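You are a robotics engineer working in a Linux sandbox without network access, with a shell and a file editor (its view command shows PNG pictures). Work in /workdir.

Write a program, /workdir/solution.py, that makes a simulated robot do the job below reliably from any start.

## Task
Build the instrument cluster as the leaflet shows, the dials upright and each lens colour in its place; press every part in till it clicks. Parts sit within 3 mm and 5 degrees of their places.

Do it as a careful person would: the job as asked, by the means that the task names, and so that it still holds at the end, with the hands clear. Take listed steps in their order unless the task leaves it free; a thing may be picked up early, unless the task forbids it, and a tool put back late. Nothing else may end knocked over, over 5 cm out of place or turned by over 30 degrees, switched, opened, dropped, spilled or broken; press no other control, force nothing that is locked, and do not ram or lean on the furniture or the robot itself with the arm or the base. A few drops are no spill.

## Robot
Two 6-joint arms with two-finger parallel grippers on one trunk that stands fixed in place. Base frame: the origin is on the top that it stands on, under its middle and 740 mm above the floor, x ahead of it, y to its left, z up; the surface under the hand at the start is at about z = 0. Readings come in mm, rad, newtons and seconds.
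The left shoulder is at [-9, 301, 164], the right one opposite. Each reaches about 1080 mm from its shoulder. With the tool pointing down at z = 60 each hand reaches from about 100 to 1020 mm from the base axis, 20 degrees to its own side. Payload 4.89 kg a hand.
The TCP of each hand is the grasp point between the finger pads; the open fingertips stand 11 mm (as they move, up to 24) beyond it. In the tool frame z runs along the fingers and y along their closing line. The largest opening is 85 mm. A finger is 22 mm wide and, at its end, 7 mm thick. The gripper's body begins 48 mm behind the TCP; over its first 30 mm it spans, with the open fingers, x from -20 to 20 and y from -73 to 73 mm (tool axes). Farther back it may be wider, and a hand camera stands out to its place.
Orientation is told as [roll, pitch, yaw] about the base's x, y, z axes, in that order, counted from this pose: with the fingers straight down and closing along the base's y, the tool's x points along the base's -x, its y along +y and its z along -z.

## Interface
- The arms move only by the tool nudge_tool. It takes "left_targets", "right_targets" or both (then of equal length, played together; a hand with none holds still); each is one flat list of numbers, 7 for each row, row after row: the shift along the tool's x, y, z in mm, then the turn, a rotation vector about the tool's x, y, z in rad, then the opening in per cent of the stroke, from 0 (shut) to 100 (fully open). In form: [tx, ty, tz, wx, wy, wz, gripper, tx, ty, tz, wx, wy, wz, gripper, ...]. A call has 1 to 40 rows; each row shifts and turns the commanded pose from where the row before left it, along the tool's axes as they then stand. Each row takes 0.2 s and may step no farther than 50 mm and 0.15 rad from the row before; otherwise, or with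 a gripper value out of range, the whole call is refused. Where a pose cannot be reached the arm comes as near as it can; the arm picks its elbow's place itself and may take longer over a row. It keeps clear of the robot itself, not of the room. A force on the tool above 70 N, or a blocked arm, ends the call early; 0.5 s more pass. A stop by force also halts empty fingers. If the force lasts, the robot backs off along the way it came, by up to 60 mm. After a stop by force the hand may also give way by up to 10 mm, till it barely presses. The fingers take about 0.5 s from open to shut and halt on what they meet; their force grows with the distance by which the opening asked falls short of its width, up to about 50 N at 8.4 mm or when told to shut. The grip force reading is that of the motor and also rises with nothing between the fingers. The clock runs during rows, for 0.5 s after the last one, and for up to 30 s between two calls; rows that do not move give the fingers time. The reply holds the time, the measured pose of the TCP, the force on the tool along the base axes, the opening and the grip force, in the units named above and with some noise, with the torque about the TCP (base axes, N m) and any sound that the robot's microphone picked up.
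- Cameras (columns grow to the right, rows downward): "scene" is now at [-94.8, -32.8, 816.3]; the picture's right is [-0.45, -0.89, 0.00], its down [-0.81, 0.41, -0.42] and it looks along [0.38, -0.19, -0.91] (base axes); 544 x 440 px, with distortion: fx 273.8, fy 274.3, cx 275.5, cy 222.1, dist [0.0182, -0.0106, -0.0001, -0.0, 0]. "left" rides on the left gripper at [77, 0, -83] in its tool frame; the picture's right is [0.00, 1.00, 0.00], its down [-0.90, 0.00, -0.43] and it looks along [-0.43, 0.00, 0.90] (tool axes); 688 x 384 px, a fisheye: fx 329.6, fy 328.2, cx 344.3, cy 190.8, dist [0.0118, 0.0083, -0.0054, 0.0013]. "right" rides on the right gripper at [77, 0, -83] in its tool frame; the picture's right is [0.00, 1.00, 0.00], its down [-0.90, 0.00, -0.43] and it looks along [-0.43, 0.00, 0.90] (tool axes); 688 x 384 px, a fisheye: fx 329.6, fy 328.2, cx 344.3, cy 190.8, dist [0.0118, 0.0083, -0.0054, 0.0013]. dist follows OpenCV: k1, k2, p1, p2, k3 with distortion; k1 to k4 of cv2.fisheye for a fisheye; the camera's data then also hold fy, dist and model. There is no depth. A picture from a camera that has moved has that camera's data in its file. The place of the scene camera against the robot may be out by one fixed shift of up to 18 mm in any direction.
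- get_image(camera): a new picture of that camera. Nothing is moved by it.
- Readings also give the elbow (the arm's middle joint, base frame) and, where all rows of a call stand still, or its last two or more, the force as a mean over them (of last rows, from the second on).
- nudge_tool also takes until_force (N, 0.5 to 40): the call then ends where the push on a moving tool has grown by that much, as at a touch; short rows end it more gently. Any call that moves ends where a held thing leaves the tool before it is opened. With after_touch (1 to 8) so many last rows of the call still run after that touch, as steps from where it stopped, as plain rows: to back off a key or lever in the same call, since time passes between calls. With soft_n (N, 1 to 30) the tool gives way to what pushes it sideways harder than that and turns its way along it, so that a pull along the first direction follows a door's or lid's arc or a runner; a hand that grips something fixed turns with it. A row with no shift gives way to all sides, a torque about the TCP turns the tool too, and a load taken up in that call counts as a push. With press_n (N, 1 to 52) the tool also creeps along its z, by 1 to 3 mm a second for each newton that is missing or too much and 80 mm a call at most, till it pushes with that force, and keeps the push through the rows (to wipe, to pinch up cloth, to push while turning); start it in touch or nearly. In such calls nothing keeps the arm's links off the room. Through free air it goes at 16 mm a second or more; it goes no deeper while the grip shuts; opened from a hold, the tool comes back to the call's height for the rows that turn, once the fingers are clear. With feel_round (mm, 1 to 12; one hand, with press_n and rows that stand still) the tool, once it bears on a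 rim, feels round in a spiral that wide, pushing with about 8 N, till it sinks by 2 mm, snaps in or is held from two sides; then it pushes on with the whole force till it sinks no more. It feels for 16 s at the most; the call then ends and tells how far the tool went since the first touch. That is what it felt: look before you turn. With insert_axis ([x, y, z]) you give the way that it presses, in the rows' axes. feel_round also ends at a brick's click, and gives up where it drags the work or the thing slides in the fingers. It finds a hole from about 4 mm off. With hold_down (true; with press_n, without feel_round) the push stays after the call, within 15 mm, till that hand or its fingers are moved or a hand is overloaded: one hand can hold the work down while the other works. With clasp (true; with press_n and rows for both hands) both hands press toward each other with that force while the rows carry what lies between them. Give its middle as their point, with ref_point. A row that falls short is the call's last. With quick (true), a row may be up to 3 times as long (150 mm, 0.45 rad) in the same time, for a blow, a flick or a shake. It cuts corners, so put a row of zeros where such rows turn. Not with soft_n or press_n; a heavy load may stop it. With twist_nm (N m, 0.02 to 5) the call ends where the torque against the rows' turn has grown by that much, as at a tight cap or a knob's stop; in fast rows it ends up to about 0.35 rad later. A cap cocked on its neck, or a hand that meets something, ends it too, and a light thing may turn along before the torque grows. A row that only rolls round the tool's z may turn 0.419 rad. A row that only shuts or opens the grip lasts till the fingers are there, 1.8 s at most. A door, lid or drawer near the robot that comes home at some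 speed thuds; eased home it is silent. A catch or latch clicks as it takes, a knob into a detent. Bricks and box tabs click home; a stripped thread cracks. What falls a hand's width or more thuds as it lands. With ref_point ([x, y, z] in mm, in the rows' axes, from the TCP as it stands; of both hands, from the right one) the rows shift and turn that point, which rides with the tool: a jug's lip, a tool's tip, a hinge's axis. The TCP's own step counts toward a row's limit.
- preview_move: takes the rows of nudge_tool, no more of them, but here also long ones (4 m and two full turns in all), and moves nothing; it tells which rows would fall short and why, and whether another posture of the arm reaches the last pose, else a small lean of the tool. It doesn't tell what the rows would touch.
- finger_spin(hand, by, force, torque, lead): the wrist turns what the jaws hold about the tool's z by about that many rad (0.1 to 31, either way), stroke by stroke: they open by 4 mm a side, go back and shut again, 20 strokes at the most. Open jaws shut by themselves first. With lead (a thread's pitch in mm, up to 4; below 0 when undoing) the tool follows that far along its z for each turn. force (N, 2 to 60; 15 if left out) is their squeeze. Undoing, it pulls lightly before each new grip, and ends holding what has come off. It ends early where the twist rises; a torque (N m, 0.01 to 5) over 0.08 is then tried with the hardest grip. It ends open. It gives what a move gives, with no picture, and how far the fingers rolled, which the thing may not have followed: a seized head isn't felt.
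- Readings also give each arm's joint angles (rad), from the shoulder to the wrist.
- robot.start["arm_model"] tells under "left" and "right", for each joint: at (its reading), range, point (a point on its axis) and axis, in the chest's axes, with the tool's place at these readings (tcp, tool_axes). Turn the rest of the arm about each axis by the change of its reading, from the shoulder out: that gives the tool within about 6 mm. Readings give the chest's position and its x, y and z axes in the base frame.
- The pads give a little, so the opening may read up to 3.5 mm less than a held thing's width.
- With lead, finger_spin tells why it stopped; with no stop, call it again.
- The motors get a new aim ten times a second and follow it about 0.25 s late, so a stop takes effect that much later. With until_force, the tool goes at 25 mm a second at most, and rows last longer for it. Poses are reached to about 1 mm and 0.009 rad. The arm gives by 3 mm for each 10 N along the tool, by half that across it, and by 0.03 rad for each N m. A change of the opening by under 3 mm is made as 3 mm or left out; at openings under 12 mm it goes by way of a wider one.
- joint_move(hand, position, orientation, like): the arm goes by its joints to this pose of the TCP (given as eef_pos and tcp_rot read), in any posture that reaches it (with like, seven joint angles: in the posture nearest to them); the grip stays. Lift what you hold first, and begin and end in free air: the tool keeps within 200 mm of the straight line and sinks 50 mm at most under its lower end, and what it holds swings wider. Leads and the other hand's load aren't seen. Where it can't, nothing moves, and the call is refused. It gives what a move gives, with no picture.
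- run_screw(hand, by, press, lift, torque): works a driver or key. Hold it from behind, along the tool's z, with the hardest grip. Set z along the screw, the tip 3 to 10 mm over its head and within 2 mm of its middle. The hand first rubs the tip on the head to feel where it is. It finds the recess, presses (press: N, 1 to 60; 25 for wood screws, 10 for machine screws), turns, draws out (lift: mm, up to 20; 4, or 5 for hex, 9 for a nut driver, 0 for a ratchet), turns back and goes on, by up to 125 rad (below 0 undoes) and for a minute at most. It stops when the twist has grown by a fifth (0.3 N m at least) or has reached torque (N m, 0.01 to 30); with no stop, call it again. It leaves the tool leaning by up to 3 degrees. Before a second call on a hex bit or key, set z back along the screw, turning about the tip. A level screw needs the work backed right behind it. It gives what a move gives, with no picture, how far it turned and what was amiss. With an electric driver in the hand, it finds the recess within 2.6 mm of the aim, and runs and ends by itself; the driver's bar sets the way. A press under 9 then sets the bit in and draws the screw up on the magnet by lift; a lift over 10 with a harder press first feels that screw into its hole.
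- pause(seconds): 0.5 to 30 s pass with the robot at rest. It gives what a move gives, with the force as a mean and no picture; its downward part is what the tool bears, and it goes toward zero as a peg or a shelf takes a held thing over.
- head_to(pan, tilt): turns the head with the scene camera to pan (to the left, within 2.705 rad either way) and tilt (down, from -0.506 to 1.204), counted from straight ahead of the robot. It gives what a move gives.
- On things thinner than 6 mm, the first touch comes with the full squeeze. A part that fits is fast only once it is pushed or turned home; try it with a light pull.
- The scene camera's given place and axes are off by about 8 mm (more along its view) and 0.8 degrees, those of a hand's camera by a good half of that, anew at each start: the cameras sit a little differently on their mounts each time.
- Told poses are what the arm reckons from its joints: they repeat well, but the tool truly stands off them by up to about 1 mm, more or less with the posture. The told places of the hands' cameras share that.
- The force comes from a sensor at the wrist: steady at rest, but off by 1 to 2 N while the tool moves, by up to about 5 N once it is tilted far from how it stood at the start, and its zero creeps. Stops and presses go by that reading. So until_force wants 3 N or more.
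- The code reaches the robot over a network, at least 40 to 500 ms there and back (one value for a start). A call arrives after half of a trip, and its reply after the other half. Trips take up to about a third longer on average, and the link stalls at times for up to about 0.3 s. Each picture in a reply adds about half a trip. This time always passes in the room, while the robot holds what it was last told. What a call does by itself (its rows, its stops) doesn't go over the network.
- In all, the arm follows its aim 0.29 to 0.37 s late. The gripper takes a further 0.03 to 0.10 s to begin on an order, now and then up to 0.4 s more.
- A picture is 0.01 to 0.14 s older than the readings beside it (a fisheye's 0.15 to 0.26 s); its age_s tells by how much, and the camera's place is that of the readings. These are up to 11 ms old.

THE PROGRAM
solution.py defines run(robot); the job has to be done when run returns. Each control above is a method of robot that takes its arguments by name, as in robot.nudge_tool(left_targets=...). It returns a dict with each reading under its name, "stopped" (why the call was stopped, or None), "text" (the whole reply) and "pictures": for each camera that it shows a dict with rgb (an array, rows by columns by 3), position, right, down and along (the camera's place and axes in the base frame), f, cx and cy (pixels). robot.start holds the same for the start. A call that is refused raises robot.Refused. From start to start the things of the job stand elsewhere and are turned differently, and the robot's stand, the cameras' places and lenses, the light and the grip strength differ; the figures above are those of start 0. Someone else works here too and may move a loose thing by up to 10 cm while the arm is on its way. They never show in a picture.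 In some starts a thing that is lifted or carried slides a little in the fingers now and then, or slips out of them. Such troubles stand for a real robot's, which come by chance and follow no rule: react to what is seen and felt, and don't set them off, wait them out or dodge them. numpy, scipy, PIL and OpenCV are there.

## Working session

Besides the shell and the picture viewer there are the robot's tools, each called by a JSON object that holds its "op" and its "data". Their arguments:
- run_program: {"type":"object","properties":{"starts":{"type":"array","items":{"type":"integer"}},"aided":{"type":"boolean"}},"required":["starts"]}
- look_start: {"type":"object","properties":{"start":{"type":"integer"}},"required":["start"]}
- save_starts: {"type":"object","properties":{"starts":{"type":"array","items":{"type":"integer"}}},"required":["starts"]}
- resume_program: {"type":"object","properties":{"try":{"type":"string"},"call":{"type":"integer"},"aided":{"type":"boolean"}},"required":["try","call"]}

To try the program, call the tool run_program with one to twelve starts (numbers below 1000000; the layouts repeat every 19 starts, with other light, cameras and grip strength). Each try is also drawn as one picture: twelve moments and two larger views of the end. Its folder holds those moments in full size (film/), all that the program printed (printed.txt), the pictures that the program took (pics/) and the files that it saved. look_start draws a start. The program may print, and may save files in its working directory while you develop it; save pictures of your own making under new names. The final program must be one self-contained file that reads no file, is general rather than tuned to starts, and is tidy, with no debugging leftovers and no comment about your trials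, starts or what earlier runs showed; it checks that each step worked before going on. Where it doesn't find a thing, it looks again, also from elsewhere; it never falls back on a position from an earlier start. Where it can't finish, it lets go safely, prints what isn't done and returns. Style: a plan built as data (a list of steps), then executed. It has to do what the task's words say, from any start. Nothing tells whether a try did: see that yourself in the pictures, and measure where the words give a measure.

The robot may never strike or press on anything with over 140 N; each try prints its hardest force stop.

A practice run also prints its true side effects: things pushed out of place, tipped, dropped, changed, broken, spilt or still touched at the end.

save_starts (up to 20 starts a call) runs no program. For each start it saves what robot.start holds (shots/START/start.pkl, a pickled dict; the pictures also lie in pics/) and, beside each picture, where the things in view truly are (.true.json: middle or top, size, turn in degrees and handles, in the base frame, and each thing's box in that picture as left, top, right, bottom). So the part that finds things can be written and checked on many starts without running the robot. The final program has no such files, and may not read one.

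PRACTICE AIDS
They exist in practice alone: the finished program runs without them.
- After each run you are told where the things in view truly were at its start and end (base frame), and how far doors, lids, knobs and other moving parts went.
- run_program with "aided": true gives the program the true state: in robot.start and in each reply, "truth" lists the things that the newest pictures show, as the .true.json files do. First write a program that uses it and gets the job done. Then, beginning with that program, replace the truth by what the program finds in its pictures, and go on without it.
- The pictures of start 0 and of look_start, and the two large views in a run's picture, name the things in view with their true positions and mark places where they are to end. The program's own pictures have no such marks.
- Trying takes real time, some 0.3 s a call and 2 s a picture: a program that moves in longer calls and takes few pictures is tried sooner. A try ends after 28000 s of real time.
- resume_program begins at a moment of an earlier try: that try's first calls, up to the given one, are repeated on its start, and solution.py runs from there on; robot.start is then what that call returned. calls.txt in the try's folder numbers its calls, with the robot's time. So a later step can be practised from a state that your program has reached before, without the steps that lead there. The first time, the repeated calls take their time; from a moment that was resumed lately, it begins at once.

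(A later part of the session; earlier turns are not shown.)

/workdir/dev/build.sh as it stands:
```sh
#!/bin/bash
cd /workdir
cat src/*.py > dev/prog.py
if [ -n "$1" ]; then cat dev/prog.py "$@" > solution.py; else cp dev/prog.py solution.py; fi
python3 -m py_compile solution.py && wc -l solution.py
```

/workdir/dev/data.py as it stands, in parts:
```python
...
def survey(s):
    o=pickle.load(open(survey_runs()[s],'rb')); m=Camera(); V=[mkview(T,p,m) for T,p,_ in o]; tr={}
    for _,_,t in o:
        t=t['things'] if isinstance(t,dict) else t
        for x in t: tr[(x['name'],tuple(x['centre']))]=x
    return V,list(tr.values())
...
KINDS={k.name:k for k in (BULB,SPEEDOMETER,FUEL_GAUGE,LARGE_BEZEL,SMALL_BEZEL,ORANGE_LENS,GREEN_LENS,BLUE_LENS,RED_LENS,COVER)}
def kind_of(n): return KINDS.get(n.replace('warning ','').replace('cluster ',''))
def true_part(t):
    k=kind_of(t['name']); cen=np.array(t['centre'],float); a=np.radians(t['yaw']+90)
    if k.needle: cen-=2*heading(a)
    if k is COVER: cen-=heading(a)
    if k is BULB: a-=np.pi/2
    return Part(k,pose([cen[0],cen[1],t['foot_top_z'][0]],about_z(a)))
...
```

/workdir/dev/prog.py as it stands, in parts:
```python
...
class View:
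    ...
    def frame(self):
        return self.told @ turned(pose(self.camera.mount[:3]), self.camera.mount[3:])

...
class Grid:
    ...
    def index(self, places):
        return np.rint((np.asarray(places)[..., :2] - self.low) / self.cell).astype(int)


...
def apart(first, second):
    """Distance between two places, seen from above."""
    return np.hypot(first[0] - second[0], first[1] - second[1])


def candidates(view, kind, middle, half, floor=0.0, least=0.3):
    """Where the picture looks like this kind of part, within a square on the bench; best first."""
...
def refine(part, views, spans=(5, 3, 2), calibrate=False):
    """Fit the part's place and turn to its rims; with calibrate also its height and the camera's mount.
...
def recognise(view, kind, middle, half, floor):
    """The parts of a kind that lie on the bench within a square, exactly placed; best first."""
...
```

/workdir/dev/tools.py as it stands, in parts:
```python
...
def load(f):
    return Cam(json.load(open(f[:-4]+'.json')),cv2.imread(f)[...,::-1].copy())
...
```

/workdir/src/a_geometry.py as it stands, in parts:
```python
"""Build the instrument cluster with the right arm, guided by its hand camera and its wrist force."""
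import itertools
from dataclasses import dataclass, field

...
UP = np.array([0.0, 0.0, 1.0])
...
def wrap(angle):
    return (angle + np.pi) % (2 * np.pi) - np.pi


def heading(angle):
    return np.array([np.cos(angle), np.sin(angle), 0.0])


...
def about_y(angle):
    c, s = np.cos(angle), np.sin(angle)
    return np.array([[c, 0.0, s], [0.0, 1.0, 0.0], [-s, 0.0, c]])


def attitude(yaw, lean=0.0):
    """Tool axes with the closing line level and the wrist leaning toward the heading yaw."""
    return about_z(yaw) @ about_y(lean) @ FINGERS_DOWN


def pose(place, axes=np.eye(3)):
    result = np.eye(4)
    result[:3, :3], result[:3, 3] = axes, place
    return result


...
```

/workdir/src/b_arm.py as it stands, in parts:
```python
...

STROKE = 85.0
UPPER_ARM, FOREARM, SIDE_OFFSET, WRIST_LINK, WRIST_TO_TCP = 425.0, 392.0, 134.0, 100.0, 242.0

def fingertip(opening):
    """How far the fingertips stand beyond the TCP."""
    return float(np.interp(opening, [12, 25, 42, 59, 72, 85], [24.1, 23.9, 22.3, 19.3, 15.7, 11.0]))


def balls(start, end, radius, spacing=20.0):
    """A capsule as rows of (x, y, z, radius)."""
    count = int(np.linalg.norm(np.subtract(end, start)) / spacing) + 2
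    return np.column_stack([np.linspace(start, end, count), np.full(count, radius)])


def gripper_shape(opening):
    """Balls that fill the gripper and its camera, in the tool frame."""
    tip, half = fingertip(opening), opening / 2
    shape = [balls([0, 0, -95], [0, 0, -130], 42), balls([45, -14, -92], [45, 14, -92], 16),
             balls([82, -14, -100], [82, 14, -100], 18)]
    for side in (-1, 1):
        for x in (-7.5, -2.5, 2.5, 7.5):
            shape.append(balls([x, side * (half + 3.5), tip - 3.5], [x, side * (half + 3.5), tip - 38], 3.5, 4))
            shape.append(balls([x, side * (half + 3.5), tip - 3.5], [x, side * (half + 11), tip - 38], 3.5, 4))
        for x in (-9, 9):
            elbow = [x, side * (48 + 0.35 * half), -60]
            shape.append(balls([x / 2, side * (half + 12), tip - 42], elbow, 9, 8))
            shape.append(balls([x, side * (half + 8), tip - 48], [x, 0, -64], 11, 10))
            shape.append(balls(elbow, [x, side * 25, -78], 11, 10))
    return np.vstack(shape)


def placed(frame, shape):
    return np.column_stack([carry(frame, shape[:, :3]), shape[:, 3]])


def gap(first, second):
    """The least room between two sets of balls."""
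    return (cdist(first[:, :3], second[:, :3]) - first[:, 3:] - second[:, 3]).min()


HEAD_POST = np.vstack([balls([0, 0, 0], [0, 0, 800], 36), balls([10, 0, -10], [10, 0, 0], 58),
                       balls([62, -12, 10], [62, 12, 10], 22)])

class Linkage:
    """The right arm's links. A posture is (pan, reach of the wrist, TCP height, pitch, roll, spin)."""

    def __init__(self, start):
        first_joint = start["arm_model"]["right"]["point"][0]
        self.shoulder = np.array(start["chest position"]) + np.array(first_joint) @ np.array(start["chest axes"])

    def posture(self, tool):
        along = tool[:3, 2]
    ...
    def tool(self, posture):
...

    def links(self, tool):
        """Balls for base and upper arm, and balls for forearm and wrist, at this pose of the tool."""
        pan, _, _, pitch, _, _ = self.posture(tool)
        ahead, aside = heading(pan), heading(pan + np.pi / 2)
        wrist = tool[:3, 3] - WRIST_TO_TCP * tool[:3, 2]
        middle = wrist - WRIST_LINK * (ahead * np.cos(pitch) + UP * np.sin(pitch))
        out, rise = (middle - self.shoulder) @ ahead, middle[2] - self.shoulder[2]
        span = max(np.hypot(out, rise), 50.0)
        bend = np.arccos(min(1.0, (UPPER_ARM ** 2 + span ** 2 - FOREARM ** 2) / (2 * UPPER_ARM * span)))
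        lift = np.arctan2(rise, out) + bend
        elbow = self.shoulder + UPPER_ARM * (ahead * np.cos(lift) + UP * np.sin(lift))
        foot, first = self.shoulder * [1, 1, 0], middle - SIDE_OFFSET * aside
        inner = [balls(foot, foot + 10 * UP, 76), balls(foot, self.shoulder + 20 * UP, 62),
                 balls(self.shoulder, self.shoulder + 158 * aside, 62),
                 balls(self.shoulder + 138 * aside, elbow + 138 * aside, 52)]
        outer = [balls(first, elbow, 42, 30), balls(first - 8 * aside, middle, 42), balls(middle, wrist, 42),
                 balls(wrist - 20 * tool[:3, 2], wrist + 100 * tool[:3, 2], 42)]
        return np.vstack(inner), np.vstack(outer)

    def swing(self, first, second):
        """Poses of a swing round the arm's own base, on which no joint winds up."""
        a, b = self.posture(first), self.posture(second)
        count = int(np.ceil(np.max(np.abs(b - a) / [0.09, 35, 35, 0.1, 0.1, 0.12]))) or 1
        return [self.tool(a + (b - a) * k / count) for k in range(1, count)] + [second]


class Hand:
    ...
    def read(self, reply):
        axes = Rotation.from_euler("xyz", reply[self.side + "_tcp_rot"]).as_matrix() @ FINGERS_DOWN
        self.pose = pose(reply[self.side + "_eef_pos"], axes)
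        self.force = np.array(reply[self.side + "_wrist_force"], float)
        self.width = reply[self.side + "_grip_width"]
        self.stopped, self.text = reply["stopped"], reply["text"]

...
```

View /workdir/pics/a.png

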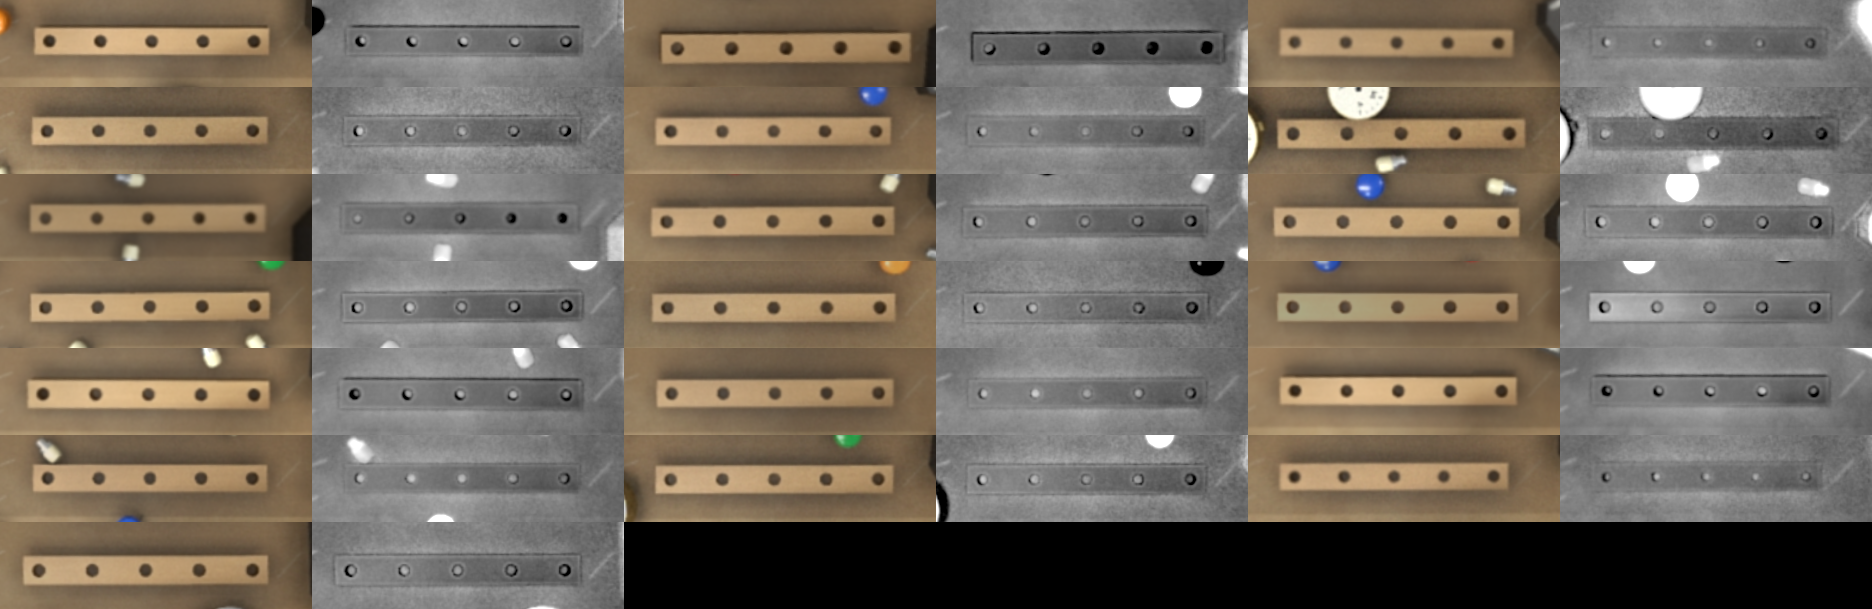

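```bash
cd /workdir; python3 - <<'E'
import re
p='src/b_arm.py'; s=open(p).read()
s=s[:s.index('def gripper_shape')]+'''@functools.lru_cache
def gripper_shape(opening):
    """Balls that fill the gripper and its camera, in the tool frame."""
    tip, half = fingertip(opening), opening / 2
    shape = [balls([0, 0, -95], [0, 0, -130], 42), balls([45, -14, -92], [45, 14, -92], 16),
             balls([82, -14, -100], [82, 14, -100], 18)]
    for side in (-1, 1):
        for x in (-10, -5, 0, 5, 10):
            shape.append(balls([x, side * (half + 1), tip - 1], [x, side * (half + 6), tip - 1], 1, 3))
        for x in (-7.5, -2.5, 2.5, 7.5):
            shape.append(balls([x, side * (half + 3.5), tip - 3.5], [x, side * (half + 3.5), tip - 38], 3.5, 5))
            shape.append(balls([x, side * (half + 3.5), tip - 3.5], [x, side * (half + 11), tip - 38], 3.5, 5))
        for x in (-9, 9):
            elbow = [x, side * (48 + 0.35 * half), -60]
            shape.append(balls([x / 2, side * (half + 12), tip - 42], elbow, 9, 10))
            shape.append(balls([x, side * (half + 8), tip - 48], [x, 0, -64], 11, 12))
            shape.append(balls(elbow, [x, side * 25, -78], 11, 12))
    return np.vstack(shape)


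'''+s[s.index('def placed'):]
s=s[:s.index('HEAD_POST =')]+'''HEAD_POST = np.vstack([balls([0, 0, -10], [0, 0, 20], 54), balls([0, 0, 20], [0, 0, 90], 38),
                       balls([0, 0, 100], [-40, 0, 800], 26)]
                      + [balls([-40, y, 102], [64, y, 102], 15, 12) for y in (-18, 0, 18)])


'''+s[s.index('class Linkage'):]
s=s[:s.index('    def links(self')]+'''    def joints(self, tool):
        """Elbow, end of the forearm and the wrist's two bends, and the direction of the shoulder's axis."""
        pan, _, _, pitch, _, _ = self.posture(tool)
        ahead, aside = heading(pan), heading(pan + np.pi / 2)
        wrist = tool[:3, 3] - WRIST_TO_TCP * tool[:3, 2]
        middle = wrist - WRIST_LINK * (ahead * np.cos(pitch) + UP * np.sin(pitch))
        out, rise = (middle - self.shoulder) @ ahead, middle[2] - self.shoulder[2]
        span = max(np.hypot(out, rise), 50.0)
        bend = np.arccos(min(1.0, (UPPER_ARM ** 2 + span ** 2 - FOREARM ** 2) / (2 * UPPER_ARM * span)))
        lift = np.arctan2(rise, out) + bend
        elbow = self.shoulder + UPPER_ARM * (ahead * np.cos(lift) + UP * np.sin(lift))
        return elbow, middle - SIDE_OFFSET * aside, middle, wrist, aside

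    def links(self, tool):
        """Balls for base and upper arm, and balls for forearm and wrist, at this pose of the tool."""
        elbow, first, middle, wrist, aside = self.joints(tool)
        foot = self.shoulder * [1, 1, 0]
        inner = [balls(foot, foot + 10 * UP, 76), balls(foot, self.shoulder + 20 * UP, 62),
                 balls(self.shoulder, self.shoulder + 158 * aside, 62),
                 balls(self.shoulder + 138 * aside, elbow + 138 * aside, 52)]
        outer = [balls(first, elbow, 50, 30), balls(first - 8 * aside, middle, 50), balls(middle, wrist, 50),
                 balls(wrist - 20 * tool[:3, 2], wrist + 100 * tool[:3, 2], 46)]
        return np.vstack(inner), np.vstack(outer)

    def room(self, tool, shape):
        """The room that arm and hand leave to the robot itself; below 0 where the arm cannot stand so."""
        _, first, _, wrist, _ = self.joints(tool)
        first_out, wrist_out = (np.linalg.norm(joint - np.minimum(self.shoulder, [np.inf, np.inf, joint[2]]))
                                for joint in (first, wrist))
        limits = min(3 * (first_out - 149), 3 * (wrist_out - 201), 200 * (SPIN_LIMIT - abs(self.posture(tool)[5])))
        if limits < 0:
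            return limits
        (inner, outer), hand = self.links(tool), placed(tool, shape)
        return min(limits, gap(inner, hand), 2 * gap(HEAD_POST, np.vstack([outer, hand])) - 8)

'''+s[s.index('    def swing(self'):]
s=s.replace('STROKE = 85.0\n','STROKE, PAD_WIDTH, SPIN_LIMIT = 85.0, 22.0, 2.92\n')
open(p,'w').write(s)
p='src/a_geometry.py'; s=open(p).read()
s=s.replace('import itertools\n','import functools\nimport itertools\n'); open(p,'w').write(s)
E
cat > src/d_parts.py <<'E'
# ---------------------------------------------------------------------------------------------
# The parts: how they look, what room they take and how they can be held. A part's frame has its
# origin under its middle. Its x points to the glass of a lying bulb, to twelve o'clock on a dial,
# and to the far side of housing and cover; u, v and w are a point's place in that frame.
# ---------------------------------------------------------------------------------------------

def ramp(value, none, full):
    return np.clip((value - none) / (full - none), 0.0, 1.0)


def shade(name, channels):
    """How well each pixel fits a named shade: from 0 to 1, or on an open scale for the comparatives."""
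    light, cool, green = np.moveaxis(channels, -1, 0)
    shades = {
        "bench": lambda: ramp(np.hypot(cool, 1.5 * green), 0.24, 0.14),
        "wood": lambda: shade("bench", channels) * ramp(light, 0.0, 0.2),
        "grey": lambda: ramp(cool, 0.08, 0.18) * ramp(cool, 0.85, 0.7) * ramp(np.abs(green), 0.2, 0.13),
        "white": lambda: shade("grey", channels) * ramp(light, 0.0, 0.25),
        "dark": lambda: ramp(cool, 0.08, 0.18) * ramp(np.abs(green), 0.2, 0.13) * ramp(light, 0.35, 0.1),
        "steel blue": lambda: ramp(cool, 0.55, 0.7),
        "orange": lambda: ramp(cool, -0.25, -0.45) * ramp(green, -0.25, -0.12) * ramp(light, -0.6, -0.35),
        "red": lambda: ramp(green, -0.18, -0.32) * ramp(cool, 0.1, -0.1),
        "green": lambda: ramp(green, 0.3, 0.45),
        "blue": lambda: ramp(cool, 0.9, 1.15),
        "cooler": lambda: cool,
        "lighter": lambda: 0.3 * light,
        "darker": lambda: -0.3 * np.exp(light),
        "paler": lambda: cool + 0.3 * light,
    }
    return 1 - shade(name[4:], channels) if name.startswith("not ") else shades[name]()


@dataclass
class Rim:
    """An edge that shows in pictures: inside it, the shade named as contrast is stronger."""
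    places: np.ndarray
    normals: np.ndarray
    profile: list
    contrast: str

    def outline(self, eye):
        """The points of the profile, (outward, height), that stand out farthest for an eye in the part's frame."""
        out, height = np.array(self.profile, float).T
        ahead = ((self.places - eye[:2]) * self.normals).sum(1)[:, None] + out
        best = np.argmax(np.arctan2(ahead, eye[2] - height), 1)
        return np.column_stack([self.places + self.normals * out[best, None], height[best]])


def circle(count):
    angles = np.arange(count) * 2 * np.pi / count
    return np.column_stack([np.cos(angles), np.sin(angles)])


def round_rim(middle, profile, contrast, count=36, hole=False):
    sign = -1 if hole else 1
    return Rim(np.tile(middle, (count, 1)), sign * circle(count), [(sign * r, z) for r, z in profile], contrast)


def straight_rim(corners, profile, contrast, spacing=6.0):
    """A rim along corners that run anticlockwise."""
    places, normals = [], []
    for a, b in zip(np.array(corners[:-1], float), np.array(corners[1:], float)):
        length = np.linalg.norm(b - a)
        count, margin = max(3, int(length / spacing)), min(3.0, 0.25 * length) / length
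        places.append(a + np.linspace(margin, 1 - margin, count)[:, None] * (b - a))
        normals.append(np.tile([b[1] - a[1], a[0] - b[0]], (count, 1)) / length)
    return Rim(np.vstack(places), np.vstack(normals), profile, contrast)


def box(u, v, near, far, half):
    """Signed distance from a rectangle that is symmetric in v."""
    along, across = np.maximum(near - u, u - far), np.abs(v) - half
    return np.where((along > 0) & (across > 0), np.hypot(along, across), np.maximum(along, across))


def band(distance, low, high):
    return (distance >= low) & (distance <= high)


def ring(low, high):
    return lambda u, v: band(np.hypot(u, v), low, high)


def prisms(w, *layers):
    """Distance from upright bodies, each given as (distance from its outline, height)."""
    return np.min([np.hypot(np.maximum(outline, 0), np.maximum(w - top, 0)) for outline, top in layers], 0)


@dataclass(eq=False)
class Grip:
    """The tool's pose in the part's frame. A grip that does not fit serves only to move the part."""
    hold: np.ndarray
    width: float
    lean: float
    fits: bool


def grips(middle, width, tip, yaws, leans, fits=False):
    """Grips about a point of the part, with the pads' lowest corners at the height tip."""
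    found = []
    for yaw, lean in itertools.product(yaws, leans):
        axes, low_side = attitude(yaw, lean), -1 if lean < 0 else 1
        ahead = min(PAD_WIDTH / 2 * np.cos(lean), 5.0 / np.tan(abs(lean) + 1e-9))
        corner = np.r_[middle, tip] + low_side * ahead * heading(yaw)
        found.append(Grip(pose(corner - axes @ [-low_side * PAD_WIDTH / 2, 0, fingertip(width)], axes), width, lean, fits))
    return found


@dataclass(eq=False)
class Kind:
    """Patches (shade, region) find a part in a picture flattened at level; rims then place it exactly."""
    name: str
    height: float
    outline: np.ndarray
    solid: callable
    patches: list
    rims: list
    level: float
    cell: float = 1.5
    turns: int = 1
    needle: float = None
    grips: list = field(default_factory=list)
    upright: np.ndarray = field(default_factory=lambda: np.eye(4))

    @functools.cached_property
    def radius(self):
        return np.linalg.norm(self.outline, axis=1).max()

    @functools.cached_property
    def shape(self):
        """Small balls round the part's sides and under it."""
        corners = np.vstack([self.outline, self.outline[:1]])
        return np.vstack([balls([*a * scale, w], [*b * scale, w], 0.5, 12) for a, b in zip(corners, corners[1:])
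                          for scale, w in ((1, 0), (1, self.height), (0.6, 0))])


ANY_YAW = np.radians(np.arange(-180, 180, 15))
ENDWISE, CROSSWISE = np.array([0, np.pi]), np.array([-np.pi / 2, np.pi / 2])
LEANS = (0, 0.15, -0.15, 0.3, -0.3, 0.45, -0.45, 0.6, -0.6, 0.8)
SOCKETS = [(-31.0, 32.0 * k) for k in (2, 1, 0, -1, -2)]
LEFT_WELL, RIGHT_WELL = (16.0, 35.0), (16.0, -42.0)
WEB = (16.0, -6.35)
CASE = [(54, -58), (54, 58), (28, 84), (-43, 84), (-52, 75), (-52, -75), (-43, -84), (28, -84), (54, -58)]


def case(u, v):
    return np.maximum(box(u, v, -52, 54, 84), np.maximum(u + np.abs(v) - 112, np.abs(v) - u - 127) * 0.707)


def to_sockets(u, v):
    return np.min([np.hypot(u - a, v - b) for a, b in SOCKETS], 0)


def to_windows(u, v):
    return np.minimum(np.hypot(u - LEFT_WELL[0], v - LEFT_WELL[1]) - 26, np.hypot(u - RIGHT_WELL[0], v - RIGHT_WELL[1]) - 21)


def lens_kind(colour):
    return Kind(colour + " lens", 16, 11 * circle(12), lambda u, v, w: prisms(w, (np.hypot(u, v) - 11, 16)),
                [(colour, ring(0, 9)), ("not " + colour, ring(17, 20)), ("not " + colour, ring(14, 17))],
                [round_rim((0, 0), [(11, 5.5), (11, 12), (9.5, 15)], colour)], level=12,
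                grips=grips((0, 0), 22, 6.5, ANY_YAW, LEANS[:5], fits=True) + grips((0, 0), 22, 2.5, ANY_YAW, LEANS[3:]))


def dial_kind(name, radius, needle):
    beside_key = (ENDWISE[:, None] + np.radians(np.arange(-50, 51, 12.5))).ravel()
    return Kind(name, 26, (radius + 1) * circle(20),
                lambda u, v, w: prisms(w, (np.hypot(u, v) - radius, 26), (box(u, v, 0, radius + 4, 4), 22)),
                [("white", ring(0, radius - 6)), ("white", ring(radius - 5, radius - 2)),
                 ("not white", ring(radius + 1.5, radius + 4))],
                [round_rim((0, 0), [(radius + 0.4, 25.3)], "paler", 48)], level=26, needle=needle,
                grips=grips((0, 0), 2 * radius, 14, beside_key, LEANS[:3], fits=True)
                + grips((0, 0), 2 * radius, 8, beside_key, LEANS) + grips((0, 0), 2 * radius, 17, beside_key, LEANS))


def bezel_kind(name, radius):
    return Kind(name, 14, radius * circle(20), lambda u, v, w: prisms(w, (np.hypot(u, v) - radius, 14)),
                [("grey", ring(radius - 4.5, radius - 1)), ("not grey", ring(radius + 2, radius + 5))],
                [round_rim((0, 0), [(radius + 0.1, 11.5)], "cooler", 48)], level=13,
                grips=grips((0, 0), 2 * radius, 7, ANY_YAW, LEANS[:3], fits=True) + grips((0, 0), 2 * radius, 2.5, ANY_YAW, LEANS[3:]))


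def bulb_kind():
    """A bulb lies on its side, so it is taken with the hand leaning far over its glass."""
    def plan(u, v):
        return np.minimum(box(u, v, -5, 12, 6), box(u, v, -12, 0, 4.4))

    def flank(first, last, radius):
        profile = [(radius * a, 6 + radius * b) for a, b in circle(24)]
        return [straight_rim(line, profile, "cooler", 1.5) for line in ([(first, 0), (last, 0)], [(last, 0), (first, 0)])]

    ends = [straight_rim([(12, -3), (12, 3)], [(0, 3), (0, 9), (-2, 0.5), (-2, 11.5)], "cooler"),
            straight_rim([(-12, 3), (-12, -3)], [(0, 3), (0, 9)], "cooler")]
    return Kind("bulb", 12, np.array([(12, -6), (12, 6), (-12, 6), (-12, -6)], float),
                lambda u, v, w: np.hypot(np.maximum(np.abs(u) - 12, 0), np.maximum(np.hypot(v, w - 6) - 6, 0)),
                [("white", lambda u, v: box(u, v, 0, 10, 4.5) <= 0), ("grey", lambda u, v: box(u, v, -10.5, 0, 3) <= 0),
                 ("not grey", lambda u, v: band(plan(u, v), 2.5, 5))],
                flank(-5, 12, 6) + flank(-12, -5, 4.4) + ends, level=6, cell=1.2, turns=16,
                grips=grips((0.5, 0), 12, 1.2, [0], [0.96], fits=True) + grips((0, 0), 24, 1.5, CROSSWISE, LEANS)
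                + [grip for u in (2, -3, 7) for grip in grips((u, 0), 12, 1.5, ENDWISE, LEANS)],
                upright=pose([6, 0, 12], about_y(-np.pi / 2)))


BULB = bulb_kind()
SPEEDOMETER = dial_kind("speedometer", 27.5, needle=np.radians(125))
FUEL_GAUGE = dial_kind("fuel gauge", 22.5, needle=np.radians(65.5))
LARGE_BEZEL, SMALL_BEZEL = bezel_kind("large bezel", 29), bezel_kind("small bezel", 24)
ORANGE_LENS, GREEN_LENS, BLUE_LENS, RED_LENS = map(lens_kind, ("orange", "green", "blue", "red"))
COVER = Kind(
    "cover", 40, np.array(CASE[:-1], float),
    lambda u, v, w: prisms(w, (np.maximum(case(u, v), -to_windows(u, v)), 25.5), (box(u, v, 46, 55, 60), 40)),
    [("dark", lambda u, v: (case(u, v) < -4) & (to_windows(u, v) > 3) & (to_sockets(u, v) > 11) & (u > -42)),
     ("not dark", lambda u, v: to_windows(u, v) < -5), ("not dark", lambda u, v: band(case(u, v), 12, 18)),
     ("dark", lambda u, v: band(to_windows(u, v), 2, 7))],
    [round_rim(LEFT_WELL, [(25.7, 24.5)], "cooler", hole=True),
     round_rim(RIGHT_WELL, [(20.7, 24.5)], "cooler", hole=True),
     straight_rim(CASE[1:], [(0, 0), (-0.6, 24.5)], "cooler")], level=25, cell=4.0, turns=72,
    grips=grips(WEB, 35.5, 20.5, ENDWISE, [0], fits=True) + grips(WEB, 35.5, 14, ENDWISE, LEANS)
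    + grips((-29.8, 35), 44.4, 14, CROSSWISE, LEANS) + grips((-27, -42), 50.1, 14, CROSSWISE, LEANS)
    + grips((16, 71.3), 25.4, 14, ENDWISE, LEANS) + grips((16, -72), 24.1, 14, ENDWISE, LEANS))
HOUSING = Kind(
    "housing", 27, np.array([(54, -84), (54, 84), (42, 102), (-42, 102), (-52, 84), (-52, -84), (-42, -102), (42, -102)], float),
    lambda u, v, w: prisms(w, (box(u, v, -42, 42, 102), 10), (np.hypot(np.abs(u) - 34.3, np.abs(v) - 94.5) - 4, 14),
                           (np.maximum(case(u, v), -7 - case(u, v)), 22), (np.abs(case(u, v) + 5) - 2, 26),
                           (case(u, v), 16), (to_sockets(u, v) - 8, 27), (np.abs(to_windows(u, v) - 3.8) - 1.5, 23.5)),
    [("white", lambda u, v: (case(u, v) < -4) & (to_sockets(u, v) > 12)), ("not white", lambda u, v: to_sockets(u, v) < 7),
     ("not white", lambda u, v: band(case(u, v), 6, 12)), ("steel blue", lambda u, v: (np.abs(u) < 26) & band(np.abs(v), 90, 99))],
    [straight_rim(side, [(0.5, 9.2), (0.5, 21.7), (-4, 26)], "cooler") for side in (CASE[:2], CASE[4:6])]
    + [round_rim(middle, [(7.85, 15.6), (7.85, 26.7)], "darker", 16) for middle in SOCKETS]
    + [straight_rim([(42 * s, 86 * s), (42 * s, 102 * s), (-42 * s, 102 * s), (-42 * s, 86 * s)], [(-0.3, 0), (-0.3, 9.2)], "cooler")
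       for s in (1, -1)], level=22, cell=3.0, turns=72)
RACK = Kind(
    "rack", 16, np.array([(11, -100), (11, 100), (-11, 100), (-11, -100)], float),
    lambda u, v, w: prisms(w, (box(u, v, -11, 11, 100), 16)),
    [("wood", lambda u, v: box(u, v, -10, 10, 95) <= 0), ("not wood", lambda u, v: band(box(u, v, -11, 11, 95), 2, 8))],
    [straight_rim([(11 * s, -88 * s), (11 * s, 88 * s)], [(0, 15)], "lighter") for s in (1, -1)], level=15, cell=2.0, turns=72)
LOOSE_KINDS = [COVER, SPEEDOMETER, FUEL_GAUGE, LARGE_BEZEL, SMALL_BEZEL, ORANGE_LENS, GREEN_LENS, BLUE_LENS, RED_LENS, BULB]


E
dev/build.sh; cd dev; cat > p9.py <<'E'
from data import *
import time
from multiprocessing import Pool
cv2.setNumThreads(1)
def one(s):
    V,tr=survey(s); t0=time.time()
    c=sorted([p for v in (V[6],V[7]) for p in candidates(v,HOUSING,np.array([320,-280.]),160,least=0.2)],key=lambda p:-p.score); H=c[0]
    sh=refine(H,V,(8,5,3)); t1=time.time()
    R=sorted([p for v in (V[6],V[7]) for p in candidates(v,RACK,H.place-[110,0,0],80,least=0.2)],key=lambda p:-p.score); refine(R[0],V,(5,3))
    print(s,'rack',(R[0].place-H.place).round(1),round(R[0].yaw,3),[round(r.score,2) for r in R],flush=True)
    out=[]
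    for i,v in enumerate(V):
        for k in KINDS.values():
            for p in recognise(v,k,v.place+[40,0,0],230,0.): out.append((k.name,i,p.place,p.yaw,p.score,apart(p.place,v.place)))
    return s,H.place,H.score,sh,t1-t0,time.time()-t1,out,tr
if __name__=='__main__':
    R=Pool(2).map(one,range(19,38)); pickle.dump(R,open('det.pkl','wb'))
E
cat > p10.py <<'E'
from data import *
import collections
B=collections.defaultdict(list); FP=collections.defaultdict(list)
for s,Hp,hs,sh,t1,t2,out,tr in pickle.load(open('det.pkl','rb')):
    T=[true_part(t) for t in tr if kind_of(t['name'])]; best={id(t):[] for t in T}
    for n,i,p,yaw,sc,d in out:
        m=[t for t in T if t.kind.name==n and apart(t.place,p)<14]
        if m: best[id(m[0])].append((sc-d/1500,sc,apart(m[0].place,p),abs(wrap(yaw-m[0].yaw))*(n in('bulb','cover','speedometer','fuel gauge')),s))
        else:
            o=min(T,key=lambda t:apart(t.place,p)); FP[(n,o.kind.name if apart(o.place,p)<o.kind.radius+5 else '')].append((round(float(sc),2),s,p[:2].round().astype(int).tolist()))
    for t in T: B[t.kind.name].append(max(best[id(t)] or [(0,0,0,0,s)]))
for k,v in B.items():
    v=np.array(v); print(k,'low',[(round(float(a[1]),2),int(a[4])) for a in v[np.argsort(v[:,1])[:4]]],'err',np.percentile(v[:,2],[50,100]).round(1),'yaw',np.sort(v[:,3])[-3:].round(2))
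for k,v in FP.items(): print(k,len(v),sorted(v)[::-1][:3])
E
python3 p9.py | sed 's/np.float64//g' | sort; python3 p10.py
```

```text
735 solution.py
19 rack [-115.4   -6.7    0. ] 0.001 [(0.83), (0.41)]
20 rack [-115.6    0.3    0. ] 0.034 [(0.72), (0.32)]
21 rack [-114.7  -41.8    0. ] 3.139 [(0.81), (0.81)]
22 rack [-115.7    6.3    0. ] 0.0 [(0.8), (0.77)]
23 rack [-117.     8.4    0. ] 0.002 [(0.83), (0.77)]
24 rack [-115.6    4.1    0. ] 0.003 [(0.8), (0.68)]
25 rack [-116.2    7.4    0. ] 3.141 [(0.75), (0.51)]
26 rack [-116.1    8.7    0. ] 0.004 [(0.85), (0.77)]
27 rack [-117.1    5.4    0. ] -0.004 [(0.86), (0.84)]
28 rack [-115.7    1.3    0. ] 0.009 [(0.84), (0.78)]
29 rack [-116.     6.3    0. ] 0.0 [(0.88), (0.84)]
30 rack [-116.3  -44.     0. ] -0.001 [(0.83), (0.8)]
31 rack [-116.3    4.4    0. ] -0.0 [(0.83), (0.42)]
32 rack [-116.     3.6    0. ] -3.139 [(0.78), (0.76), (0.21)]
33 rack [-115.8  147.8    0. ] -3.141 [(0.8), (0.4)]
34 rack [-116.   -2.    0.] 3.139 [(0.77), (0.77)]
35 rack [-115.6    4.5    0. ] 0.001 [(0.87), (0.79)]
36 rack [-113.3  130.6    0. ] 0.004 [(0.81), (0.71)]
37 rack [-116.9    8.9    0. ] 3.141 [(0.84), (0.77)]
bulb low [(0.0, 33), (0.46, 33), (0.65, 24), (0.69, 21)] err [ 6.1 13.1] yaw [0.07 0.08 0.1 ]
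speedometer low [(0.41, 20), (0.48, 27), (0.52, 24), (0.52, 26)] err [ 6.  13.3] yaw [0.09 0.11 0.14]
fuel gauge low [(0.41, 20), (0.42, 27), (0.56, 24), (0.7, 29)] err [ 5.3 10.6] yaw [0.07 0.07 0.07]
cover low [(0.28, 36), (0.29, 20), (0.43, 21), (0.44, 37)] err [ 5.7 10.4] yaw [0.02 0.02 0.03]
large bezel low [(0.46, 20), (0.48, 24), (0.56, 27), (0.77, 36)] err [ 6.6 10.9] yaw [0. 0. 0.]
small bezel low [(0.46, 24), (0.48, 20), (0.67, 26), (0.71, 29)] err [ 6.  10.4] yaw [0. 0. 0.]
orange lens low [(0.4, 20), (0.41, 24), (0.41, 37), (0.42, 20)] err [ 5.4 11.1] yaw [0. 0. 0.]
green lens low [(0.84, 36), (0.9, 27), (0.91, 37), (0.92, 33)] err [ 6.  11.4] yaw [0. 0. 0.]
blue lens low [(0.39, 36), (0.51, 21), (0.54, 25), (0.62, 23)] err [ 5.6 12.5] yaw [0. 0. 0.]
red lens low [(0.0, 36), (0.77, 26), (0.83, 31), (0.89, 30)] err [ 5.4 10.5] yaw [0. 0. 0.]
('bulb', '') 379 [(0.84, 36, [484, -457]), (0.71, 22, [359, 143]), (0.71, 22, [239, 132])]
('large bezel', 'speedometer') 67 [(1.0, 35, [199, -108]), (1.0, 35, [194, -109]), (1.0, 34, [274, -48])]
('small bezel', 'fuel gauge') 57 [(1.0, 37, [141, -186]), (1.0, 35, [324, -77]), (1.0, 35, [320, -78])]
('bulb', 'fuel gauge') 27 [(0.53, 32, [241, -83]), (0.44, 30, [426, -22]), (0.37, 33, [370, -80])]
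('bulb', 'large bezel') 17 [(0.35, 35, [429, -180]), (0.34, 30, [278, -72]), (0.32, 31, [234, -24])]
('bulb', 'speedometer') 46 [(0.53, 19, [115, -234]), (0.52, 28, [275, -81]), (0.49, 19, [115, -215])]
('small bezel', 'cover') 7 [(0.34, 22, [276, -459]), (0.33, 28, [291, -474]), (0.33, 25, [274, -584])]
('small bezel', 'speedometer') 5 [(0.41, 32, [349, -57]), (0.41, 28, [261, -80]), (0.41, 19, [101, -223])]
('bulb', 'small bezel') 15 [(0.34, 25, [307, -187]), (0.33, 31, [369, 109]), (0.33, 29, [441, -196])]
('large bezel', 'large bezel') 1 [(0.44, 20, [350, -170])]
('small bezel', 'large bezel') 9 [(0.44, 34, [385, -111]), (0.43, 20, [351, -164]), (0.39, 30, [264, -67])]
('fuel gauge', 'fuel gauge') 3 [(1.0, 36, [212, 7]), (0.99, 36, [214, 15]), (0.5, 20, [356, -263])]
('large bezel', 'small bezel') 7 [(0.47, 26, [437, -222]), (0.43, 20, [401, -416]), (0.41, 35, [282, 11])]
('bulb', 'bulb') 10 [(1.0, 23, [104, -216]), (1.0, 20, [388, -549]), (0.97, 23, [105, -216])]
('small bezel', '') 39 [(0.43, 22, [308, 195]), (0.4, 28, [311, 189]), (0.35, 36, [-42, -253])]
('large bezel', '') 12 [(0.34, 23, [-40, -256]), (0.34, 21, [-33, -263]), (0.33, 37, [272, -160])]
('large bezel', 'cover') 3 [(0.39, 22, [270, -460]), (0.33, 25, [269, -582]), (0.27, 37, [211, -413])]
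('large bezel', 'fuel gauge') 3 [(0.46, 26, [451, -98]), (0.41, 30, [442, -40]), (0.33, 22, [415, -59])]
('small bezel', 'small bezel') 2 [(0.99, 23, [97, -155]), (0.59, 23, [99, -155])]
('orange lens', 'orange lens') 2 [(0.95, 36, [466, -338]), (0.44, 24, [274, -180])]
('small bezel', 'bulb') 1 [(0.39, 25, [430, -205])]
('green lens', 'orange lens') 1 [(0.28, 27, [429, -442])]
('small bezel', 'blue lens') 1 [(0.29, 28, [442, -213])]
('bulb', 'orange lens') 1 [(0.36, 33, [355, -345])]
('orange lens', '') 4 [(0.95, 36, [454, -158]), (0.8, 36, [458, -338]), (0.8, 36, [445, -167])]
('green lens', '') 3 [(1.0, 36, [411, -228]), (0.98, 36, [419, -218]), (0.72, 36, [411, -216])]
('speedometer', 'speedometer') 1 [(0.89, 36, [417, 86])]
('red lens', 'red lens') 1 [(0.79, 36, [70, -276])]
('cover', 'cover') 1 [(0.27, 36, [273, -409])]
```

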